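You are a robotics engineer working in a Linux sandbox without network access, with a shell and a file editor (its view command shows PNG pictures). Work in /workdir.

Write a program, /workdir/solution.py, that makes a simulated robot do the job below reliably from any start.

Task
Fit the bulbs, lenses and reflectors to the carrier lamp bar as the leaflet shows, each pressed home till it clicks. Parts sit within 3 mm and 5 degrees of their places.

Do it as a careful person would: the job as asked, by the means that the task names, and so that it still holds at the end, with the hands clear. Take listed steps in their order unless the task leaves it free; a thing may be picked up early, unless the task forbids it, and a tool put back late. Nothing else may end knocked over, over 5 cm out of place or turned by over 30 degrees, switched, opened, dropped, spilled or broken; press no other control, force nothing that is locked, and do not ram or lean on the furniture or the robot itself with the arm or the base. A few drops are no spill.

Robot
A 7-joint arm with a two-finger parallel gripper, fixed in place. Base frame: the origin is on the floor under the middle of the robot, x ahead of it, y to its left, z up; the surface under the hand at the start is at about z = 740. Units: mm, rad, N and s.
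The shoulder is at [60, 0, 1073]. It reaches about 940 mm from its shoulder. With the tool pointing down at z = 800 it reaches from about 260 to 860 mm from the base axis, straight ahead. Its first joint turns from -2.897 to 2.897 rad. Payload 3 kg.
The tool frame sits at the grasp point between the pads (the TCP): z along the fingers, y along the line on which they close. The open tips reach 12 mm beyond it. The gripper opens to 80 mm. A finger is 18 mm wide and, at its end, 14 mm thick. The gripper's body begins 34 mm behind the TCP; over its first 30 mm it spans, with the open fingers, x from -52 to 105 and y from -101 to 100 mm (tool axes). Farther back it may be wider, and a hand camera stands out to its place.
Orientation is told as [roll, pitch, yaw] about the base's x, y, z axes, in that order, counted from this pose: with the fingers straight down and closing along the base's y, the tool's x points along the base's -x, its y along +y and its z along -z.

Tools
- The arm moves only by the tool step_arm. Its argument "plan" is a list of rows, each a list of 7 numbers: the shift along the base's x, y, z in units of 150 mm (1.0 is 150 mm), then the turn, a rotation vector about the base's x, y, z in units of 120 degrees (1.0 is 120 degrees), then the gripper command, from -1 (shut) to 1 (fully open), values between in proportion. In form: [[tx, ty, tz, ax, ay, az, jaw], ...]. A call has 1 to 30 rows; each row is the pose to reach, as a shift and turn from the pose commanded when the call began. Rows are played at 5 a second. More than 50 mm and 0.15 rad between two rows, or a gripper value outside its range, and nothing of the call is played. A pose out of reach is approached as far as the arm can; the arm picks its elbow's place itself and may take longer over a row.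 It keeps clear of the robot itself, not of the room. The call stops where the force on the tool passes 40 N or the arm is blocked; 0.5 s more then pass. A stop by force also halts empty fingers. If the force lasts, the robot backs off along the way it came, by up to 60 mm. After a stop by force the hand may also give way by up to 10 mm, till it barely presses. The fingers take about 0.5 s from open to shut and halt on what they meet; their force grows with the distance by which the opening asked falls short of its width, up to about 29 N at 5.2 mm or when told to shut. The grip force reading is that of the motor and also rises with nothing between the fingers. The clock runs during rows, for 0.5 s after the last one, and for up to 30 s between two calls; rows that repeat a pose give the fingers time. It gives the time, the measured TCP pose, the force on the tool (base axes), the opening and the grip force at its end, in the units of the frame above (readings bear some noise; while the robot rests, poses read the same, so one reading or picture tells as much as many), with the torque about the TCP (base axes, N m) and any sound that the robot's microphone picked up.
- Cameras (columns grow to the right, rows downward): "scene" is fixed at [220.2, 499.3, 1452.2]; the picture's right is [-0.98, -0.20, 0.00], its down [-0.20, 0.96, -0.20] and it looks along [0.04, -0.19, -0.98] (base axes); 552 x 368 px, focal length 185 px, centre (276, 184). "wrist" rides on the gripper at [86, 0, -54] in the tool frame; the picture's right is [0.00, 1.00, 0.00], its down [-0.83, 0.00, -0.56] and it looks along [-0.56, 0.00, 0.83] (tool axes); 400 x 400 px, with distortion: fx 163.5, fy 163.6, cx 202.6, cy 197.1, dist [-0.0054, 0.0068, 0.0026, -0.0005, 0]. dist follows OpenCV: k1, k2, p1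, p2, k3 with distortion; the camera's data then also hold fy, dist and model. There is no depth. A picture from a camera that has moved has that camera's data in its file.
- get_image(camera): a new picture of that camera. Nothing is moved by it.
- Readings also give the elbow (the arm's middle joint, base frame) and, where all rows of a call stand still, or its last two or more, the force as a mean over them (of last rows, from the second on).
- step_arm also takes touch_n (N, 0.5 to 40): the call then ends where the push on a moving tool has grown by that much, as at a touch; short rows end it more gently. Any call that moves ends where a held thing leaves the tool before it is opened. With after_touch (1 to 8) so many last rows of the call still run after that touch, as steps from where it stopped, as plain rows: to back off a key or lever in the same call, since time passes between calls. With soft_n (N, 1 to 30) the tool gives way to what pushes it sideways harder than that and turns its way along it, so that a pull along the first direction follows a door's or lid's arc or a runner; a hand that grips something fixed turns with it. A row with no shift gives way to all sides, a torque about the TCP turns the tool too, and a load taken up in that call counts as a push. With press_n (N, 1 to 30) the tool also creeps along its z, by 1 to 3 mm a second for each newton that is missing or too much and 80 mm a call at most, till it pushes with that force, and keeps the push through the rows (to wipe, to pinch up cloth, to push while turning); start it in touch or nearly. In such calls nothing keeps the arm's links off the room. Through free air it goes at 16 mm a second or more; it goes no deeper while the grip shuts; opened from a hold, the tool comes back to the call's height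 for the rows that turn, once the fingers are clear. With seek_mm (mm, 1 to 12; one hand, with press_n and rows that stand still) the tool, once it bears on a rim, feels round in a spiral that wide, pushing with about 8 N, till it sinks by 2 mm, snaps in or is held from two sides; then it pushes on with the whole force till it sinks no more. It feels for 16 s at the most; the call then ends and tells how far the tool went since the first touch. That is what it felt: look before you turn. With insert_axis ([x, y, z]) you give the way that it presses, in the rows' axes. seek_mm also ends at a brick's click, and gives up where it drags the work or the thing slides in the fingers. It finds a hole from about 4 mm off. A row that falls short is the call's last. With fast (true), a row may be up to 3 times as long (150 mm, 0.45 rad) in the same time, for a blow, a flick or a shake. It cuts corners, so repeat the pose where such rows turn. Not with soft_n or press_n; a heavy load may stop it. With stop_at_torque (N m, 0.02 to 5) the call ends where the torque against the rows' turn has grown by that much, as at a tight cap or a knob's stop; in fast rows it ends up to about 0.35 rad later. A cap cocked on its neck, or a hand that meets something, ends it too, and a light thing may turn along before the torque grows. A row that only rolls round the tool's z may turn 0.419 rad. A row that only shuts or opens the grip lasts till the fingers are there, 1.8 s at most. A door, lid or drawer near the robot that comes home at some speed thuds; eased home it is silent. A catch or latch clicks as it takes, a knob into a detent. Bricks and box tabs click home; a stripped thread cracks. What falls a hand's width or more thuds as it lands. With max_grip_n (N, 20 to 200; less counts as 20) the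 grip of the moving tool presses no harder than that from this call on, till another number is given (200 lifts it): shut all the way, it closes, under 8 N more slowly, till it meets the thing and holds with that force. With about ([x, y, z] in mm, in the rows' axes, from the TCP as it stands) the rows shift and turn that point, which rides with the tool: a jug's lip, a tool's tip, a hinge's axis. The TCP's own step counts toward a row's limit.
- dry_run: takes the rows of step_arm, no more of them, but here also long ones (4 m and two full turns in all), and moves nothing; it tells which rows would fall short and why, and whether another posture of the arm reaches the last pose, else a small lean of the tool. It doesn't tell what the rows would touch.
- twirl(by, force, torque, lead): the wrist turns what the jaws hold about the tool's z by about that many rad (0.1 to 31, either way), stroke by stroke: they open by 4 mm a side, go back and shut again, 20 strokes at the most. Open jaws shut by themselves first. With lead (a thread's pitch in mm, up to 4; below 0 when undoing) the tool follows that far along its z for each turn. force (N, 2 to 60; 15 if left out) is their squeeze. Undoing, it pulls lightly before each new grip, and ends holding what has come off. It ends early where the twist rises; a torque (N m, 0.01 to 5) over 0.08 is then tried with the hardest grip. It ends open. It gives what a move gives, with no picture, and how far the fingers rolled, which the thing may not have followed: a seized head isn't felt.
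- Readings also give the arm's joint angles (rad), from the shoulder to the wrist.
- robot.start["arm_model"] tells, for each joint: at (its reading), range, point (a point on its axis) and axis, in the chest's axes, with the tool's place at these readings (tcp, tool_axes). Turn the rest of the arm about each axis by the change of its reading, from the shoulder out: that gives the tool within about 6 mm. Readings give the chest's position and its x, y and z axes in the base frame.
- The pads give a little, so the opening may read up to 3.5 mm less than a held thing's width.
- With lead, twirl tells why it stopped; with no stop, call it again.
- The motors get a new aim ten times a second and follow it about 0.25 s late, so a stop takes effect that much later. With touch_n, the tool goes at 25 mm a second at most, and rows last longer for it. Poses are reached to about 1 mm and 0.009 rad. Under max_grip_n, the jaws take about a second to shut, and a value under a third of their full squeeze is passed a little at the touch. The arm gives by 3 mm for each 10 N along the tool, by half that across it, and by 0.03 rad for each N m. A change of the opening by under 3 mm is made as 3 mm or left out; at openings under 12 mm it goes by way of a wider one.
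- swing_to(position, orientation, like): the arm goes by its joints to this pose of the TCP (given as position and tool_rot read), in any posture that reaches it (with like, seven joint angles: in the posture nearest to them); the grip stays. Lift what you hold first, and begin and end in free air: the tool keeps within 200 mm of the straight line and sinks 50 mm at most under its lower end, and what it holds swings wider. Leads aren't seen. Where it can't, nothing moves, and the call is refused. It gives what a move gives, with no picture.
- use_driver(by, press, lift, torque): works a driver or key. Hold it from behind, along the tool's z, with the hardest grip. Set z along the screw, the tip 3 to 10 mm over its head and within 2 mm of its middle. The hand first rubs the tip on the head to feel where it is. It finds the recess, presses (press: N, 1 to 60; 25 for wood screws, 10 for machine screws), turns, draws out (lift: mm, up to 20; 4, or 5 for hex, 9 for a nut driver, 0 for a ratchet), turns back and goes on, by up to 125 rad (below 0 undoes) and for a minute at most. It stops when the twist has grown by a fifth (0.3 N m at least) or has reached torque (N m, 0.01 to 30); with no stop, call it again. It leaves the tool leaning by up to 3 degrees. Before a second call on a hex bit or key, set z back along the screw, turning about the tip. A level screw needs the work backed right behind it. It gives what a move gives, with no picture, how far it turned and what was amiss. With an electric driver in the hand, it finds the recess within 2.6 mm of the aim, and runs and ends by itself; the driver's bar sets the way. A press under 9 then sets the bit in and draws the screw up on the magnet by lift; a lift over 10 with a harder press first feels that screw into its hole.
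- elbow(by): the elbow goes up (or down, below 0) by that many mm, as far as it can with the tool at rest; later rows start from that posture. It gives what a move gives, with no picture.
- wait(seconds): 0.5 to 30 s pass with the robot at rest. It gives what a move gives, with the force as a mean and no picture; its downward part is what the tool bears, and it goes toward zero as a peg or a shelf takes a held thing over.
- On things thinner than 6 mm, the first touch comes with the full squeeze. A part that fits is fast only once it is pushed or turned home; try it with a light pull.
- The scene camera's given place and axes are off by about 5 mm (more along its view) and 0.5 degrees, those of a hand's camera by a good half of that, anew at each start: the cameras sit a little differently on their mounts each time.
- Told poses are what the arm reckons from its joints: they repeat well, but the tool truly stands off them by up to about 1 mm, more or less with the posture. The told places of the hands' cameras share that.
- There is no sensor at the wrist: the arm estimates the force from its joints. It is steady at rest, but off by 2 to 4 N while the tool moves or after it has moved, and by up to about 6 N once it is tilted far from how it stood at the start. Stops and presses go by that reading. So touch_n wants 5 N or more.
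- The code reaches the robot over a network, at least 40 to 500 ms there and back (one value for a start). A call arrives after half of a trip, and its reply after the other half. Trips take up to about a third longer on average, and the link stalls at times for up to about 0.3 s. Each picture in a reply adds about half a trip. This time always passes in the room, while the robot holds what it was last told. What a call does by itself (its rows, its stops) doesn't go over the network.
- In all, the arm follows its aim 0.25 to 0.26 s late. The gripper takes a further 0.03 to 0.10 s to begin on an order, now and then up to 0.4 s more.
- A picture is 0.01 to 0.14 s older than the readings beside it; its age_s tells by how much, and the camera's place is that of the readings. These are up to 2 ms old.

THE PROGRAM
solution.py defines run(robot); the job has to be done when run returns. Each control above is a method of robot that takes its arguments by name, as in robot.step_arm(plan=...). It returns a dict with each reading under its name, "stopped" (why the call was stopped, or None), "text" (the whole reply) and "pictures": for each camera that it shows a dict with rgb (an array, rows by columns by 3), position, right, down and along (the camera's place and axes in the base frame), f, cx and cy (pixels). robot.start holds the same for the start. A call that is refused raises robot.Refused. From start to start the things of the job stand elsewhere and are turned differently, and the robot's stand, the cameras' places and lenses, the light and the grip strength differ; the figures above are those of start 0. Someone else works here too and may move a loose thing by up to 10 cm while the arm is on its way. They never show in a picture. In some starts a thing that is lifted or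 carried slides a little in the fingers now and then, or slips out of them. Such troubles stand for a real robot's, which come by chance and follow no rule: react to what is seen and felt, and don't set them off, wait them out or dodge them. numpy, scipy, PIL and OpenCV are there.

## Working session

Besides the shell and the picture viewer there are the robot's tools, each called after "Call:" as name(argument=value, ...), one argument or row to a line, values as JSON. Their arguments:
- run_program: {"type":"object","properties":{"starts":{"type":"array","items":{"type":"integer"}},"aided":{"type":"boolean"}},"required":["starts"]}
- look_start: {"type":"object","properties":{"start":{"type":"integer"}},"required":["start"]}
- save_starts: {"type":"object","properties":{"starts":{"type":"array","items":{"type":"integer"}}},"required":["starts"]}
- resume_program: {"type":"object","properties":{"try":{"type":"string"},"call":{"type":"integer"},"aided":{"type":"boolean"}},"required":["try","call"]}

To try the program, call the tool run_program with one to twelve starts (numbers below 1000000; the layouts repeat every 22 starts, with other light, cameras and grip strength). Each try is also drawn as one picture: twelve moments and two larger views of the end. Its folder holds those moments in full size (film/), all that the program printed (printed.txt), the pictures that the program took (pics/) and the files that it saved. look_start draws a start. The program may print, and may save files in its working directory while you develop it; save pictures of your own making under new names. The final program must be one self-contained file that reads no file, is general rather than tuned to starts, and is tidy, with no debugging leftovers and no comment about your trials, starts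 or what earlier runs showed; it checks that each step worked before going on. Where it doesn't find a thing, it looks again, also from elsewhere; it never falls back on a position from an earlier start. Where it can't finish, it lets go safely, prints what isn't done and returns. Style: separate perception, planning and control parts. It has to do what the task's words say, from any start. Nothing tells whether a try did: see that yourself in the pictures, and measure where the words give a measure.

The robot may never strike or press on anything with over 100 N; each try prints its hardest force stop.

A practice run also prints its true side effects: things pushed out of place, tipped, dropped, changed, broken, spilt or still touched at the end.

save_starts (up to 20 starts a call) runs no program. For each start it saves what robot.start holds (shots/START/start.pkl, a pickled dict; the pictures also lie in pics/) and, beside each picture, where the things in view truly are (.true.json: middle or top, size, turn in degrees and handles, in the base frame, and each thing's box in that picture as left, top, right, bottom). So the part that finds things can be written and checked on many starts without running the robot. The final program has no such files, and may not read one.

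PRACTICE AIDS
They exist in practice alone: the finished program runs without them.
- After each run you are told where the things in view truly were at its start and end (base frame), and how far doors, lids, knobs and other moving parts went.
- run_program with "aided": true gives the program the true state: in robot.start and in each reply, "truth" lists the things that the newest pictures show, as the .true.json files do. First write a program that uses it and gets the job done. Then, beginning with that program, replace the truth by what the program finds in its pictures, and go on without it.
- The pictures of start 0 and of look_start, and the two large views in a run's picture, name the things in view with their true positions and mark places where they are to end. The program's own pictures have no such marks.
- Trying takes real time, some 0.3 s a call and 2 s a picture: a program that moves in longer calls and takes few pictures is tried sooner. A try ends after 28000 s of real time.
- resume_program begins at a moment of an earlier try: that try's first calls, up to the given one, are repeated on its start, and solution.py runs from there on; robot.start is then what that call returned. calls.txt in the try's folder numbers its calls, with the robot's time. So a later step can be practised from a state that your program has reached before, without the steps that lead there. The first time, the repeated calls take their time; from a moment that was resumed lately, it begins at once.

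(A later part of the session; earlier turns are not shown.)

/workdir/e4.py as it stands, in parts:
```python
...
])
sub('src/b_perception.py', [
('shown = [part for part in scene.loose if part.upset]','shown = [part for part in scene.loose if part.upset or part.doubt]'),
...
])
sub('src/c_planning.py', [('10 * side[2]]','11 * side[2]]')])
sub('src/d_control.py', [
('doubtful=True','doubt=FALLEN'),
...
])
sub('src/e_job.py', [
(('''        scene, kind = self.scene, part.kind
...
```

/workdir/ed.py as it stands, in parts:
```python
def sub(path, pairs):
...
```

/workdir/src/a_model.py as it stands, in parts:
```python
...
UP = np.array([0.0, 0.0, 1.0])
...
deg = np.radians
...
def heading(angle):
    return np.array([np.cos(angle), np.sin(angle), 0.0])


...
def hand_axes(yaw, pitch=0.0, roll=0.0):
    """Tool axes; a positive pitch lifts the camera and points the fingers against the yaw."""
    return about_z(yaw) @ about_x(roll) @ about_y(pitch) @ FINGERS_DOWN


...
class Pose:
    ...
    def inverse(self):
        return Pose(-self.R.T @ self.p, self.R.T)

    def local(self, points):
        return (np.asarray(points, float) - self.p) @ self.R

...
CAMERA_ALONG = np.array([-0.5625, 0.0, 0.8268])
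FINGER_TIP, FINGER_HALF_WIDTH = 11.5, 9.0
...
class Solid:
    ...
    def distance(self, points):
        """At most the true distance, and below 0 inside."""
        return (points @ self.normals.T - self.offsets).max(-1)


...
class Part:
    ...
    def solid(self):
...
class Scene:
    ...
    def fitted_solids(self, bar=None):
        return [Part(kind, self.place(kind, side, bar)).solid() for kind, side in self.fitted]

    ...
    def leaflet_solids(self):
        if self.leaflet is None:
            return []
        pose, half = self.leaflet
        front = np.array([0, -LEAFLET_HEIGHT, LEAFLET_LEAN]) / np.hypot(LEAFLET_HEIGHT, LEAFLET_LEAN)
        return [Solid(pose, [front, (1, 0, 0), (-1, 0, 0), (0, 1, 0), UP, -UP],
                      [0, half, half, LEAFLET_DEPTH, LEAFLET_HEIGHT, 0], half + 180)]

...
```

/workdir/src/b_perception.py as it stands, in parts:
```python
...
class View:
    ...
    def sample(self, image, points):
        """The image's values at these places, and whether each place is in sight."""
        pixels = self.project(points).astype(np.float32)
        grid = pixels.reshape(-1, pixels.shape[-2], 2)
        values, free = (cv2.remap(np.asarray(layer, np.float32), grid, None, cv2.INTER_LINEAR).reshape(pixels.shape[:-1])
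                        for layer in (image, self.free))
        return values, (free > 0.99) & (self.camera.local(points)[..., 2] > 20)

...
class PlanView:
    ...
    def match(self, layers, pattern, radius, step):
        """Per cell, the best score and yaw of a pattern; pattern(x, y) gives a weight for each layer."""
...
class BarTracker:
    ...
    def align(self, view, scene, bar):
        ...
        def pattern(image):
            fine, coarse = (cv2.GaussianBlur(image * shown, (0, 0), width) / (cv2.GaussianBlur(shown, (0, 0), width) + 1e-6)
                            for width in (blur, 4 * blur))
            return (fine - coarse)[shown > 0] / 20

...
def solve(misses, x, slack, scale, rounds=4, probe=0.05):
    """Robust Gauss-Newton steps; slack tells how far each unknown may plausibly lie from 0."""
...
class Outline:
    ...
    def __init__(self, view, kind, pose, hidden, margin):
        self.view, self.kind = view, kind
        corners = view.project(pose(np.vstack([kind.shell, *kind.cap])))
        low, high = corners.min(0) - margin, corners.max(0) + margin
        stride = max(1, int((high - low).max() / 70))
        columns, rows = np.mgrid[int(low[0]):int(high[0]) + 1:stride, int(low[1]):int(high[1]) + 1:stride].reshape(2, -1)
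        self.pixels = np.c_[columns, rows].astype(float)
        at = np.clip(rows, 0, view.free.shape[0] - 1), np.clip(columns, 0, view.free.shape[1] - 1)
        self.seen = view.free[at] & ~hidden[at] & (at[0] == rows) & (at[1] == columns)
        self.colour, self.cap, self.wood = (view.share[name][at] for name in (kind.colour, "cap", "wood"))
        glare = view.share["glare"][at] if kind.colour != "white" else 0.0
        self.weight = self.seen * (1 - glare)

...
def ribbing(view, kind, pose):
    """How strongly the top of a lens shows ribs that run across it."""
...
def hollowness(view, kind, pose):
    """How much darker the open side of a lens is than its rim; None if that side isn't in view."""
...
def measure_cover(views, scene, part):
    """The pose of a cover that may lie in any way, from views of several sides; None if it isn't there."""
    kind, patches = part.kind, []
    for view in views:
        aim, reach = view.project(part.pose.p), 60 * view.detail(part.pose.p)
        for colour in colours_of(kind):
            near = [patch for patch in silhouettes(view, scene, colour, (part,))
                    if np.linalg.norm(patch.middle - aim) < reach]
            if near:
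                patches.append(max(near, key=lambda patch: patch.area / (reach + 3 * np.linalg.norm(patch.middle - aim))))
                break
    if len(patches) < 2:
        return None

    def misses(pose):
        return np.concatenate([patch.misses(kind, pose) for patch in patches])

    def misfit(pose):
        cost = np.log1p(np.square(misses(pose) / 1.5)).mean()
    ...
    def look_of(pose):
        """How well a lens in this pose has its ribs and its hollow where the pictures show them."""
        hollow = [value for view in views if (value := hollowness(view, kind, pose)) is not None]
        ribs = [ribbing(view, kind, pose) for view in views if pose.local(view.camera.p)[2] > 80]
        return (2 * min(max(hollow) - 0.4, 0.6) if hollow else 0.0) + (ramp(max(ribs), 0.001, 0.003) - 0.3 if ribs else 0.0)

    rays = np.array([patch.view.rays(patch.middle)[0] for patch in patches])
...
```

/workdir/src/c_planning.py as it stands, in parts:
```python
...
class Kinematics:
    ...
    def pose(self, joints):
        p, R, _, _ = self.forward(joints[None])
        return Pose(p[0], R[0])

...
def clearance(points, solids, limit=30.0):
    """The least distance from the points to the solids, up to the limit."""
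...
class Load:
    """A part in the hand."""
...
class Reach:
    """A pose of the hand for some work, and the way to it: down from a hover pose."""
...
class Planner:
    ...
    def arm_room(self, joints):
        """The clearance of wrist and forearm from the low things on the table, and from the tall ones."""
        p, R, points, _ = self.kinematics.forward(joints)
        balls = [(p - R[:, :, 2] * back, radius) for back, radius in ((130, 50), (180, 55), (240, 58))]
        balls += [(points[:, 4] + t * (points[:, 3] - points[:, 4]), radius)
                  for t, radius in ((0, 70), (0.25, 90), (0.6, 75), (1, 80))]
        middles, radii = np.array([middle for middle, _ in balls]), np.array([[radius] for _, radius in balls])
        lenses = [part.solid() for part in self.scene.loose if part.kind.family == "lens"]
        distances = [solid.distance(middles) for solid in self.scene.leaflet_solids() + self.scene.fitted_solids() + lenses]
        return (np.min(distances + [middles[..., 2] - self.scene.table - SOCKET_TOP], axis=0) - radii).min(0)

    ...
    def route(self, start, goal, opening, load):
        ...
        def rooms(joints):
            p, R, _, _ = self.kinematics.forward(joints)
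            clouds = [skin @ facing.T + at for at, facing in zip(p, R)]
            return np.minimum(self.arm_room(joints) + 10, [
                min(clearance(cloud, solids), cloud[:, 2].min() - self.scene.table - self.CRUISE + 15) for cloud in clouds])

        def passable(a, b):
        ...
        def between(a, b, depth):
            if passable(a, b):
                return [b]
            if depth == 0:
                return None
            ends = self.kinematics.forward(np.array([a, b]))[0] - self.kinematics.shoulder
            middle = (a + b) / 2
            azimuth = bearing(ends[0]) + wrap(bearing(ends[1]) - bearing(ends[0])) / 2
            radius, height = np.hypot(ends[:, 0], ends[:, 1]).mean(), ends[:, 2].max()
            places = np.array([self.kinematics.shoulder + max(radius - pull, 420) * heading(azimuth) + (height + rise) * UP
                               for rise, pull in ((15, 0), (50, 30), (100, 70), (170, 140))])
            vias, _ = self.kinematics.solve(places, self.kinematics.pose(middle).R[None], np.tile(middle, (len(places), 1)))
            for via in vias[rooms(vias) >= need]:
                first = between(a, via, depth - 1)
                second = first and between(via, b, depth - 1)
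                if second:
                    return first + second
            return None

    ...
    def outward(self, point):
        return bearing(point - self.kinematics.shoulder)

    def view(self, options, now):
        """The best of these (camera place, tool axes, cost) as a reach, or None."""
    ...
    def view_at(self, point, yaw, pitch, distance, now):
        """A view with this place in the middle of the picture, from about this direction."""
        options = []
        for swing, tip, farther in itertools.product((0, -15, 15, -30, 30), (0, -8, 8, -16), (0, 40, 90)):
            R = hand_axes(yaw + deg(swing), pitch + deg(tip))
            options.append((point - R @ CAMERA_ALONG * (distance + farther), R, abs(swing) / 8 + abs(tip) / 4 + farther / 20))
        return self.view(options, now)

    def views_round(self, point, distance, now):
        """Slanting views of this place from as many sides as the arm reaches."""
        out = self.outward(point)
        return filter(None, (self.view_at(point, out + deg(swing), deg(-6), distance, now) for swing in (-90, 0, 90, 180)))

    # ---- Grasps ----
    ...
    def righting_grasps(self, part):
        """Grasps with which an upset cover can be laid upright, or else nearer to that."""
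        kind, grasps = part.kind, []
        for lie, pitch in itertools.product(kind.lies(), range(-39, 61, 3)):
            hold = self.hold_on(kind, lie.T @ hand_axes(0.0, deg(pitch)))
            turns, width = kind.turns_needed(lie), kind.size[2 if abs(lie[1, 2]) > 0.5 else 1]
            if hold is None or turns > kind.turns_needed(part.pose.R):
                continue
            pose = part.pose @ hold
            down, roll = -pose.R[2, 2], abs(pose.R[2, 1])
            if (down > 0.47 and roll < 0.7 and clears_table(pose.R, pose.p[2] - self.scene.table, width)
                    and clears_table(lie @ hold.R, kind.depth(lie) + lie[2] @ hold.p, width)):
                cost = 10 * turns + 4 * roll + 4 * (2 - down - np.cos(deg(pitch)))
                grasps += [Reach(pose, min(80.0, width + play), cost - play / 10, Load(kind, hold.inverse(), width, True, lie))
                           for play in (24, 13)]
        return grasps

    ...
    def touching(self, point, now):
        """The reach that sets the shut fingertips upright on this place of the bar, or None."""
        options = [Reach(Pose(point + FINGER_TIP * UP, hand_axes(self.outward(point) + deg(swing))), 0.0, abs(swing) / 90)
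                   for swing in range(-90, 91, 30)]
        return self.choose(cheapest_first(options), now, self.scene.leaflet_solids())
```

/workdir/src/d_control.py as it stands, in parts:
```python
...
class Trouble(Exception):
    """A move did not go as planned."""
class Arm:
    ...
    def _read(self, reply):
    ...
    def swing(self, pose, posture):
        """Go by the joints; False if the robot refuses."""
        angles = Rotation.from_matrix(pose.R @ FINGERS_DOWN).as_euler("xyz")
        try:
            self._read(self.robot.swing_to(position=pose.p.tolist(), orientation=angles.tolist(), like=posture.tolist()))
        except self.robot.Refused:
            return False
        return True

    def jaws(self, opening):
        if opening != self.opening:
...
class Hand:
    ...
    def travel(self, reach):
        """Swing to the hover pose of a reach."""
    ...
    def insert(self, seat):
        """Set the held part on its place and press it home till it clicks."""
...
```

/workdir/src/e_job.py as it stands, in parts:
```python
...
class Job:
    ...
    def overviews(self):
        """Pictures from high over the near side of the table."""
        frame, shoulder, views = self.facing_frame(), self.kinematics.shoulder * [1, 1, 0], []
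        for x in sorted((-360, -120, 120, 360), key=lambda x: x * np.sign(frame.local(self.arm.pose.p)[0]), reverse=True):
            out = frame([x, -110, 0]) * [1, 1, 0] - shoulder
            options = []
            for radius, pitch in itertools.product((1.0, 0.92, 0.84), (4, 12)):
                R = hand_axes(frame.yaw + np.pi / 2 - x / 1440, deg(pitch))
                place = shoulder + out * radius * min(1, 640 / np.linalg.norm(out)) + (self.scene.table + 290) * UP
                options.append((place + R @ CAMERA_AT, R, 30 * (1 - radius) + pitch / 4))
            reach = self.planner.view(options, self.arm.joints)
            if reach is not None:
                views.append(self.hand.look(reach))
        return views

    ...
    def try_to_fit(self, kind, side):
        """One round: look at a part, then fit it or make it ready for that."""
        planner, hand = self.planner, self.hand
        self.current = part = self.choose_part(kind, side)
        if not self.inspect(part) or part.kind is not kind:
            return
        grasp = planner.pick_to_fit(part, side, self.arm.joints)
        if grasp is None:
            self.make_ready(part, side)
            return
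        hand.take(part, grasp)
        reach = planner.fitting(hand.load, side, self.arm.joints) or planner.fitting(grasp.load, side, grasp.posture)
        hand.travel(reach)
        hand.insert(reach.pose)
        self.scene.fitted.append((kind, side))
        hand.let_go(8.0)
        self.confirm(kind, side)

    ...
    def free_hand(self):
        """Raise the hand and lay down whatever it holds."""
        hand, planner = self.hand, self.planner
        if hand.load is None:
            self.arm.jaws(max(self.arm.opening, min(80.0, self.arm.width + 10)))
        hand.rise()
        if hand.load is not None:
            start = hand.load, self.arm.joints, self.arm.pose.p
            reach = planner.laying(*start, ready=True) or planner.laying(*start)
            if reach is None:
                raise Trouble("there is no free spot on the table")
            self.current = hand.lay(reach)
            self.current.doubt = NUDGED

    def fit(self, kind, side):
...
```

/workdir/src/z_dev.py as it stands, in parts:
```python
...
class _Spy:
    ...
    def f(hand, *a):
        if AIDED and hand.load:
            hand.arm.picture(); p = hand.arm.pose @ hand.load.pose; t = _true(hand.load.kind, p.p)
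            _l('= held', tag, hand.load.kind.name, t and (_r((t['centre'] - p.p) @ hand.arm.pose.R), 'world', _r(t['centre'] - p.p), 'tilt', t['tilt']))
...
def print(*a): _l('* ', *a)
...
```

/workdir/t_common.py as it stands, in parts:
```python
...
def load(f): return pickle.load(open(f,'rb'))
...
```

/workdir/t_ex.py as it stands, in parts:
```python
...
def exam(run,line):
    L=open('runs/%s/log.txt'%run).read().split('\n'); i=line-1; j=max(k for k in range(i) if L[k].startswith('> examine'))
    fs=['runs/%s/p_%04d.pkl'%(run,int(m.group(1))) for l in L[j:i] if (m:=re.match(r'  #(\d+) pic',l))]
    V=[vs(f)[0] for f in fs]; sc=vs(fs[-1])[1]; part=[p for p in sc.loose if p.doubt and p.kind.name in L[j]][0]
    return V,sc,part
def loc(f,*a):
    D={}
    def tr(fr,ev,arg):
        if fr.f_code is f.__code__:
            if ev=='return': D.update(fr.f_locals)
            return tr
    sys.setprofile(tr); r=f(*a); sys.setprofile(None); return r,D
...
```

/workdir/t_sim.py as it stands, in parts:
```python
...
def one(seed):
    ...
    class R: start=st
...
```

```bash
cd /workdir && export OMP_NUM_THREADS=1 OPENBLAS_NUM_THREADS=1 && cat > t_up2.py <<'EOF'
from t_ex import *
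import glob,re
rows=[]
for d in sorted(glob.glob('runs/02[12]_start*')):
    L=open(d+'/log.txt').read().split('\n')
    for i,l in enumerate(L,1):
        m=re.match(r"= examine (\w+) lens \(.*'tilt', (\d+)\) \('true', ([\d.]+)",l)
        if not m: continue
        est,true=int(m.group(2)),float(m.group(3))
        V,sc,part=exam(d[5:],i); p,D=loc(measure_cover,V[1:],sc,part); kind=part.kind; views=V[1:]; c=[]
        if 'poses' not in D: continue
        for q in D['poses']:
            hollow=[v for view in views if (v:=hollowness(view,kind,q)) is not None]
            ribs=[1000*ribbing(view,kind,q) for view in views if q.local(view.camera.p)[2]>80]
            c.append((np.degrees(np.arccos(q.R[2,2])),D['misfit'](q),hollow,ribs))
        rows.append((d[5:],i,m.group(1),true,c))
pickle.dump(rows,open('/tmp/up.pkl','wb'))
EOF
time python t_up2.py; cat > /tmp/ev.py <<'EOF'
import pickle,numpy as np
rows=pickle.load(open('/tmp/up.pkl','rb')); print(len(rows))
ramp=lambda v,a,b: np.clip((v-a)/(b-a),0,1)
def ev(f,show=False):
    bad=0; marg=[]
    for r,i,k,true,c in rows:
        s=[f(h,rb)-m for t,m,h,rb in c]; ok=[abs(t-true)<35 for t,m,h,rb in c]
        if not any(ok): continue
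        g=max(x for x,o in zip(s,ok) if o); b=max([x for x,o in zip(s,ok) if not o] or [-9]); marg.append(g-b)
        if show and g-b<0.3: print('  ',r,i,k,true,round(g-b,2))
    marg=np.array(marg); return (marg<0).sum(),np.round(np.sort(marg)[:8],2)
print(ev(lambda h,r:(2*min(max(h)-.4,.6) if h else 0)+(ramp(max(r),1,3)-.3 if r else 0)))
for lo,hi,w,o in ((1,6,2,.4),(1.5,6,2,.3),(1,5,1.8,.4),(2,6,2,.2),(1,8,2.5,.4),(1.5,5,1.6,.2)):
    print(lo,hi,w,o,ev(lambda h,r:(2*min(max(h)-.4,.6) if h else 0)+(w*ramp(max(r),lo,hi)-o if r else 0)))
ev(lambda h,r:(2*min(max(h)-.4,.6) if h else 0)+(2*ramp(max(r),1,6)-.4 if r else 0),True)
EOF
python /tmp/ev.py
```

```text
106
(np.int64(5), array([-0.49, -0.32, -0.26, -0.14, -0.14,  0.  ,  0.11,  0.15]))
1 6 2 0.4 (np.int64(8), array([-0.41, -0.4 , -0.39, -0.39, -0.38, -0.37, -0.36, -0.29]))
1.5 6 2 0.3 (np.int64(8), array([-0.51, -0.5 , -0.49, -0.49, -0.48, -0.47, -0.46, -0.38]))
1 5 1.8 0.4 (np.int64(9), array([-0.21, -0.21, -0.2 , -0.19, -0.19, -0.18, -0.18, -0.17]))
2 6 2 0.2 (np.int64(10), array([-0.61, -0.6 , -0.59, -0.59, -0.58, -0.57, -0.55, -0.47]))
1 8 2.5 0.4 (np.int64(8), array([-0.91, -0.87, -0.47, -0.26, -0.2 , -0.18, -0.15, -0.09]))
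1.5 5 1.6 0.2 (np.int64(9), array([-0.21, -0.21, -0.2 , -0.19, -0.19, -0.18, -0.18, -0.17]))
   022_start47 98 amber 168.0 -0.29
   022_start54 99 amber 160.0 -0.37
   022_start56 577 red 180.0 -0.4
   022_start57 708 amber 165.0 -0.41
   022_start59 649 amber 164.0 -0.39
   022_start61 97 amber 180.0 0.06
   022_start62 98 amber 164.0 -0.39
   022_start62 313 amber 180.0 -0.36
   022_start63 166 red 0.0 0.16
   022_start66 269 amber 165.0 -0.38
real	1m29.517s
user	1m28.334s
sys	0m1.151s
```

```bash
cd /workdir && cat >> /tmp/ev.py <<'EOF'
for r,i,k,true,c in rows:
    if (r[-2:],i) in (('47',98),('56',577),('57',708),('61',97),('63',166),('62',313)):
        print(r,i,k,true)
        for t,m,h,rb in c: print('    %3d %.2f'%(t,m),np.round(h,2),np.round(rb,1))
for name,f in (('median',np.median),('mean',np.mean)):
  for lo,hi,w,o in ((1,3,1,.3),(1,4,1.5,.4),(1.5,4,1.5,.3),(1,5,1.8,.4)):
    print(name,lo,hi,w,o,ev(lambda h,r:(2*min(max(h)-.4,.6) if h else 0)+(w*ramp(f(r),lo,hi)-o if r else 0)))
for cap in (.6,.8,1.,1.2):
  for w in (1.5,2): print('cap',cap,w,ev(lambda h,r:(2*min(max(h)-.4,cap) if h else 0)+(w*ramp(max(r),1,5)-.4 if r else 0)))
for wm in (.3,.5,.7):
  print('hmean',wm,ev(lambda h,r:(2*min(max(h)-.4,.6)+wm*min(len(h),3)*np.mean(np.array(h)>.4) if h else 0)+(1.8*ramp(max(r),1,5)-.4 if r else 0)))
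EOF
python /tmp/ev.py | tail -n +19
```

```text
022_start47 98 amber 168.0
    164 0.62 [1.63 0.84 1.35 1.48 1.63] []
     15 0.62 [] [1.4 0.6 1.9 2.5 2.7]
     77 0.63 [0.16] [0.2]
    101 0.62 [-0.06] []
     79 0.61 [0.02] [0.5]
    104 0.67 [-0.14] []
     77 0.63 [0.16] [0.2]
     15 0.62 [] [5.7 1.4 0.7 2.2 3.7]
     79 0.61 [0.02] [0.4]
    104 0.67 [-0.14] []
    101 0.62 [-0.06] []
    164 0.62 [1.63 0.84 1.35 1.48 1.63] []
022_start56 577 red 180.0
     89 1.34 [0.1] [1.4]
     86 1.31 [0.07] [1.]
    177 1.37 [1.63 2.22 2.06 1.34 1.69] []
      3 1.37 [] [1.9 5.7 4.2 1.6 6. ]
022_start57 708 amber 165.0
     93 0.64 [-0.17 -0.09] [0.4 0.3]
     86 0.63 [0.12 0.13] [0.3 0.5]
     72 0.65 [] [0.9 0.6]
    164 0.73 [1.21 1.05 1.2  2.08 1.22] []
     16 0.73 [] [ 4.8  3.1  6.3 14.9  1.6]
    107 0.66 [ 0.14 -0.11] []
     72 0.65 [] [1.  0.8]
     86 0.63 [0.12 0.13] [0.4 0.8]
     16 0.73 [] [ 2.3  2.7 10.3  3.6  2.4]
    107 0.66 [ 0.14 -0.11] []
    164 0.73 [1.21 1.05 1.2  2.08 1.22] []
     93 0.64 [-0.17 -0.09] [1.4 0.8]
022_start61 97 amber 180.0
      1 0.76 [] [3.3 4.1 4.9 1.  1.4]
    178 0.74 [1.91 1.96 1.37 1.74 1.49] []
     91 0.76 [-0.28] [1.]
     88 0.70 [0.06] [1.5]
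     90 0.70 [-0.17] [1.]
     87 0.73 [0.39] [0.7]
     91 0.76 [-0.28] [2.1]
    178 0.74 [1.91 1.96 1.37 1.74 1.49] []
     90 0.70 [-0.17] [0.5]
     87 0.73 [0.39] [0.5]
     88 0.70 [0.06] [0.5]
      1 0.76 [] [3.9 3.  1.7 2.1 3.1]
022_start62 313 amber 180.0
      3 0.62 [] [5.  3.1 2.3 2.1 1.8]
    176 0.60 [1.78 1.25 1.8  1.4  1.59] []
     89 0.61 [0.09] [0.4]
     86 0.58 [0.09] [0.3]
     92 0.62 [-0.23] [0.8]
     89 0.63 [0.1] [0.6]
     89 0.61 [0.09] [0.7]
    176 0.60 [1.78 1.25 1.8  1.4  1.59] []
     92 0.62 [-0.23] [1.6]
     89 0.63 [0.1] [0.9]
     86 0.58 [0.09] [0.2]
      3 0.62 [] [2.2 3.  5.9 0.8 4.4]
022_start63 166 red 0.0
     89 1.32 [0.79] [0.6]
     88 1.30 [-0.12] [3.]
    175 1.38 [ 0.03  0.01  0.17 -0.   -0.06] []
      4 1.38 [] [2.3 0.7 3.5 2.5 2.1]
median 1 3 1 0.3 (np.int64(6), array([-0.32, -0.3 , -0.26, -0.2 , -0.18, -0.14,  0.03,  0.06]))
median 1 4 1.5 0.4 (np.int64(2), array([-0.2 , -0.18,  0.03,  0.06,  0.09,  0.1 ,  0.11,  0.13]))
median 1.5 4 1.5 0.3 (np.int64(4), array([-0.41, -0.35, -0.09, -0.01,  0.  ,  0.01,  0.02,  0.03]))
median 1 5 1.8 0.4 (np.int64(5), array([-0.25, -0.24, -0.1 , -0.06, -0.01,  0.03,  0.04,  0.12]))
mean 1 3 1 0.3 (np.int64(5), array([-0.32, -0.3 , -0.26, -0.23, -0.14,  0.06,  0.15,  0.24]))
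mean 1 4 1.5 0.4 (np.int64(1), array([-0.23,  0.09,  0.1 ,  0.12,  0.13,  0.15,  0.18,  0.2 ]))
mean 1.5 4 1.5 0.3 (np.int64(2), array([-0.4 , -0.01,  0.02,  0.03,  0.06,  0.14,  0.18,  0.25]))
mean 1 5 1.8 0.4 (np.int64(4), array([-0.29, -0.21, -0.17, -0.02,  0.27,  0.29,  0.3 ,  0.32]))
cap 0.6 1.5 (np.int64(0), array([0.09, 0.09, 0.09, 0.1 , 0.11, 0.11, 0.12, 0.12]))
cap 0.6 2 (np.int64(10), array([-0.41, -0.41, -0.4 , -0.39, -0.39, -0.38, -0.38, -0.37]))
cap 0.8 1.5 (np.int64(0), array([0.09, 0.1 , 0.21, 0.33, 0.36, 0.38, 0.38, 0.39]))
cap 0.8 2 (np.int64(2), array([-0.01, -0.01,  0.  ,  0.01,  0.01,  0.02,  0.02,  0.03]))
cap 1.0 1.5 (np.int64(0), array([0.09, 0.1 , 0.21, 0.33, 0.36, 0.38, 0.38, 0.39]))
cap 1.0 2 (np.int64(0), array([0.39, 0.39, 0.4 , 0.4 , 0.41, 0.41, 0.42, 0.42]))
cap 1.2 1.5 (np.int64(0), array([0.09, 0.1 , 0.21, 0.33, 0.36, 0.38, 0.38, 0.39]))
cap 1.2 2 (np.int64(0), array([0.4 , 0.45, 0.48, 0.5 , 0.51, 0.51, 0.6 , 0.74]))
hmean 0.3 (np.int64(2), array([-0.02, -0.  ,  0.09,  0.18,  0.37,  0.41,  0.44,  0.46]))
hmean 0.5 (np.int64(4), array([-0.4 , -0.22, -0.11, -0.02,  0.17,  0.24,  0.41,  0.42]))
hmean 0.7 (np.int64(5), array([-0.8 , -0.42, -0.31, -0.22, -0.03,  0.04,  0.22,  0.25]))
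```

```bash
cd /workdir && export OMP_NUM_THREADS=1 OPENBLAS_NUM_THREADS=1 && python - <<'EOF'
from ed import sub
sub('src/b_perception.py',[
("""        return (2 * min(max(hollow) - 0.4, 0.6) if hollow else 0.0) + (ramp(max(ribs), 0.001, 0.003) - 0.3 if ribs else 0.0)
""","""        return (2 * min(max(hollow, default=0.4) - 0.4, 1.2)
                + 2 * (ramp(max(ribs, default=0.0018), 0.001, 0.005) - 0.2))
"""),
("""                patches.append(max(near, key=lambda patch: patch.area / (reach + 3 * np.linalg.norm(patch.middle - aim))))
""","""                patches.append(max(near, key=lambda one: one.area / (reach + 3 * np.linalg.norm(one.middle - aim))))
"""),
("""        columns, rows = np.mgrid[int(low[0]):int(high[0]) + 1:stride, int(low[1]):int(high[1]) + 1:stride].reshape(2, -1)
""","""        columns, rows = np.mgrid[tuple(slice(int(a), int(b) + 1, stride) for a, b in zip(low, high))].reshape(2, -1)
"""),
("""            fine, coarse = (cv2.GaussianBlur(image * shown, (0, 0), width) / (cv2.GaussianBlur(shown, (0, 0), width) + 1e-6)
                            for width in (blur, 4 * blur))
""","""            fine, coarse = (cv2.GaussianBlur(image * shown, (0, 0), width)
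                            / (cv2.GaussianBlur(shown, (0, 0), width) + 1e-6) for width in (blur, 4 * blur))
"""),
("""        values, free = (cv2.remap(np.asarray(layer, np.float32), grid, None, cv2.INTER_LINEAR).reshape(pixels.shape[:-1])
                        for layer in (image, self.free))
""","""        values, free = (cv2.remap(np.float32(layer), grid, None, cv2.INTER_LINEAR).reshape(pixels.shape[:-1])
                        for layer in (image, self.free))
""")])
sub('src/c_planning.py',[
("""        distances = [solid.distance(middles) for solid in self.scene.leaflet_solids() + self.scene.fitted_solids() + lenses]
""","""        tall = self.scene.leaflet_solids() + self.scene.fitted_solids() + lenses
        distances = [solid.distance(middles) for solid in tall]
"""),
("""            return np.minimum(self.arm_room(joints) + 10, [
                min(clearance(cloud, solids), cloud[:, 2].min() - self.scene.table - self.CRUISE + 15) for cloud in clouds])
""","""            floor = self.scene.table + self.CRUISE - 15
            return np.minimum(self.arm_room(joints) + 10,
                              [min(clearance(cloud, solids), cloud[:, 2].min() - floor) for cloud in clouds])
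"""),
("""            places = np.array([self.kinematics.shoulder + max(radius - pull, 420) * heading(azimuth) + (height + rise) * UP
                               for rise, pull in ((15, 0), (50, 30), (100, 70), (170, 140))])
            vias, _ = self.kinematics.solve(places, self.kinematics.pose(middle).R[None], np.tile(middle, (len(places), 1)))
""","""            places = self.kinematics.shoulder + [max(radius - pull, 420) * heading(azimuth) + (height + rise) * UP
                                                 for rise, pull in ((15, 0), (50, 30), (100, 70), (170, 140))]
            seeds = np.tile(middle, (len(places), 1))
            vias, _ = self.kinematics.solve(places, self.kinematics.pose(middle).R[None], seeds)
"""),
("""            options.append((point - R @ CAMERA_ALONG * (distance + farther), R, abs(swing) / 8 + abs(tip) / 4 + farther / 20))
""","""            eye = point - R @ CAMERA_ALONG * (distance + farther)
            options.append((eye, R, abs(swing) / 8 + abs(tip) / 4 + farther / 20))
"""),
("""        out = self.outward(point)
        return filter(None, (self.view_at(point, out + deg(swing), deg(-6), distance, now) for swing in (-90, 0, 90, 180)))
""","""        yaws = self.outward(point) + deg([-90, 0, 90, 180])
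        return filter(None, (self.view_at(point, yaw, deg(-6), distance, now) for yaw in yaws))
"""),
("""                grasps += [Reach(pose, min(80.0, width + play), cost - play / 10, Load(kind, hold.inverse(), width, True, lie))
                           for play in (24, 13)]
""","""                load = Load(kind, hold.inverse(), width, rough=True, lie=lie)
                grasps += [Reach(pose, min(80.0, width + play), cost - play / 10, load) for play in (24, 13)]
"""),
("""        options = [Reach(Pose(point + FINGER_TIP * UP, hand_axes(self.outward(point) + deg(swing))), 0.0, abs(swing) / 90)
                   for swing in range(-90, 91, 30)]
""","""        place, out = point + FINGER_TIP * UP, self.outward(point)
        options = [Reach(Pose(place, hand_axes(out + deg(swing))), 0.0, abs(swing) / 90)
                   for swing in range(-90, 91, 30)]
""")])
sub('src/d_control.py',[
("""        try:
            self._read(self.robot.swing_to(position=pose.p.tolist(), orientation=angles.tolist(), like=posture.tolist()))
        except self.robot.Refused:
            return False
        return True
""","""        try:
            reply = self.robot.swing_to(position=pose.p.tolist(), orientation=angles.tolist(), like=posture.tolist())
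        except self.robot.Refused:
            return False
        self._read(reply)
        return True
""")])
sub('src/e_job.py',[
("""        for x in sorted((-360, -120, 120, 360), key=lambda x: x * np.sign(frame.local(self.arm.pose.p)[0]), reverse=True):
""","""        for x in sorted((-360, -120, 120, 360), reverse=bool(frame.local(self.arm.pose.p)[0] > 0)):
"""),
("""        hand.travel(reach)
        hand.insert(reach.pose)
""","""        if reach is None:
            raise Trouble(f"the hand has no room at the place of the {kind.name}")
        hand.travel(reach)
        hand.insert(reach.pose)
""")])
EOF
awk 'length>120 {print FILENAME": "FNR": "length}' src/[a-e]*.py; ./build.sh; time python t_sim.py 'range(22)' 0.3 | tail -30
```

```text
2172 solution.py
smoke ok: swing_to
0 v-202 st0.0  mab|| msb| mab| mlb| msb| mal|||| S1 v4 mrl v4||  10s
1 v-266 st0.0 | mlb| msb| mab|| msb| S2 v4 mal v4 mal v4 S1 v4 mal v4||||| mrr|  11s
2 v-292 st0.0  mab| mlb| msb| mab|| msb|||||||  6s
3 v-184 st2.0  mab| mlb| msb|| mlb| msb||| mrr| S1 v4 mal v4 S2 v4 mal v4 mal v4| drag v3||  15s
4 v-202 st0.0  mab| mlb|| mab|| msb|||| S0 v4| S1 v4 mrl v4||  9s
5 v-184 st0.0  mab| mlb|| mab| mlb| msb||| S2 v4 mrr v4 mrr v4| S1 v4 mal v4 mal v4|| mrr|  15s
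6 v-184 st0.0  mab| mlb| msb|| mlb|| S0 v4|| mrr||| S0 v4|  9s
7 v-184 st0.0  mab| mlb| msb| mab| mlb| msb||||| S2 v4 mrl v4 mrl v4| S0 v4|  14s
8 v-184 st0.0  mab| mlb| msb| mab| mlb|| S1 v4 mal v4|| S0 v4||||  10s
9 v-184 st0.0  mab| mlb| msb| mab| mlb| msb||| S0 v4 S2 v4||| mrr v4 mrr v4|  13s
10 v-202 st0.0  mab| mlb| msb| mab| mlb| msb|||| drag v2 S1 v3 mal v4 mal v4|||  16s
11 v-184 st0.0  mab| mlb| msb| mab|| msb| S1 v4 mal v4 S1 v4 mal v4 mal v4||||| mrr|  12s
12 v-202 st0.0  mab| mlb| msb| mab| mlb|| S1 v4 mal v4 mal v4| S0 v4||| mrl||  14s
13 v-202 st0.0  mab| mlb| msb| mab| mlb|| S2 v4 mal v4 mal v4 mal v4 S1 v4 mal v4|||| drag v3 mrl| mrr|  17s
14 v-202 st0.0 | mlb| msb|| mlb||| S1 v4 mrl v4| mrr| mal S1 v4 mal v4|||  11s
15 v-202 st0.0  mab|| msb| mab|||||||||  6s
16 v-202 st0.0  mab| mlb| msb| mab| mlb|| S1 v4 mal v4|| S0 v4||||  9s
17 v-194 st0.0  mab| mlb|| mab| mlb| msb|||||| mrr|  9s
18 v-212 st0.0 | mlb| msb|| mlb| msb| S1 v4 mal v4| mrl| S0 v4||||  10s
19 v-184 st0.0  mab| mlb| msb|| mlb|| S1 v4 mal v4|| S0 v3 mrr||| mrr|  11s
20 v-202 st0.0  mab| mlb| msb| mab| mlb| msb| S1 v4 mal v4||| S1 v4 mal v4|||  12s
21 v-202 st0.0  mab| mlb| msb| mab| mlb| msb||| S0 v4|| S2 v4 mrl v4 mrl v4||  12s
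real	2m10.184s
user	4m11.006s
sys	0m0.513s
```

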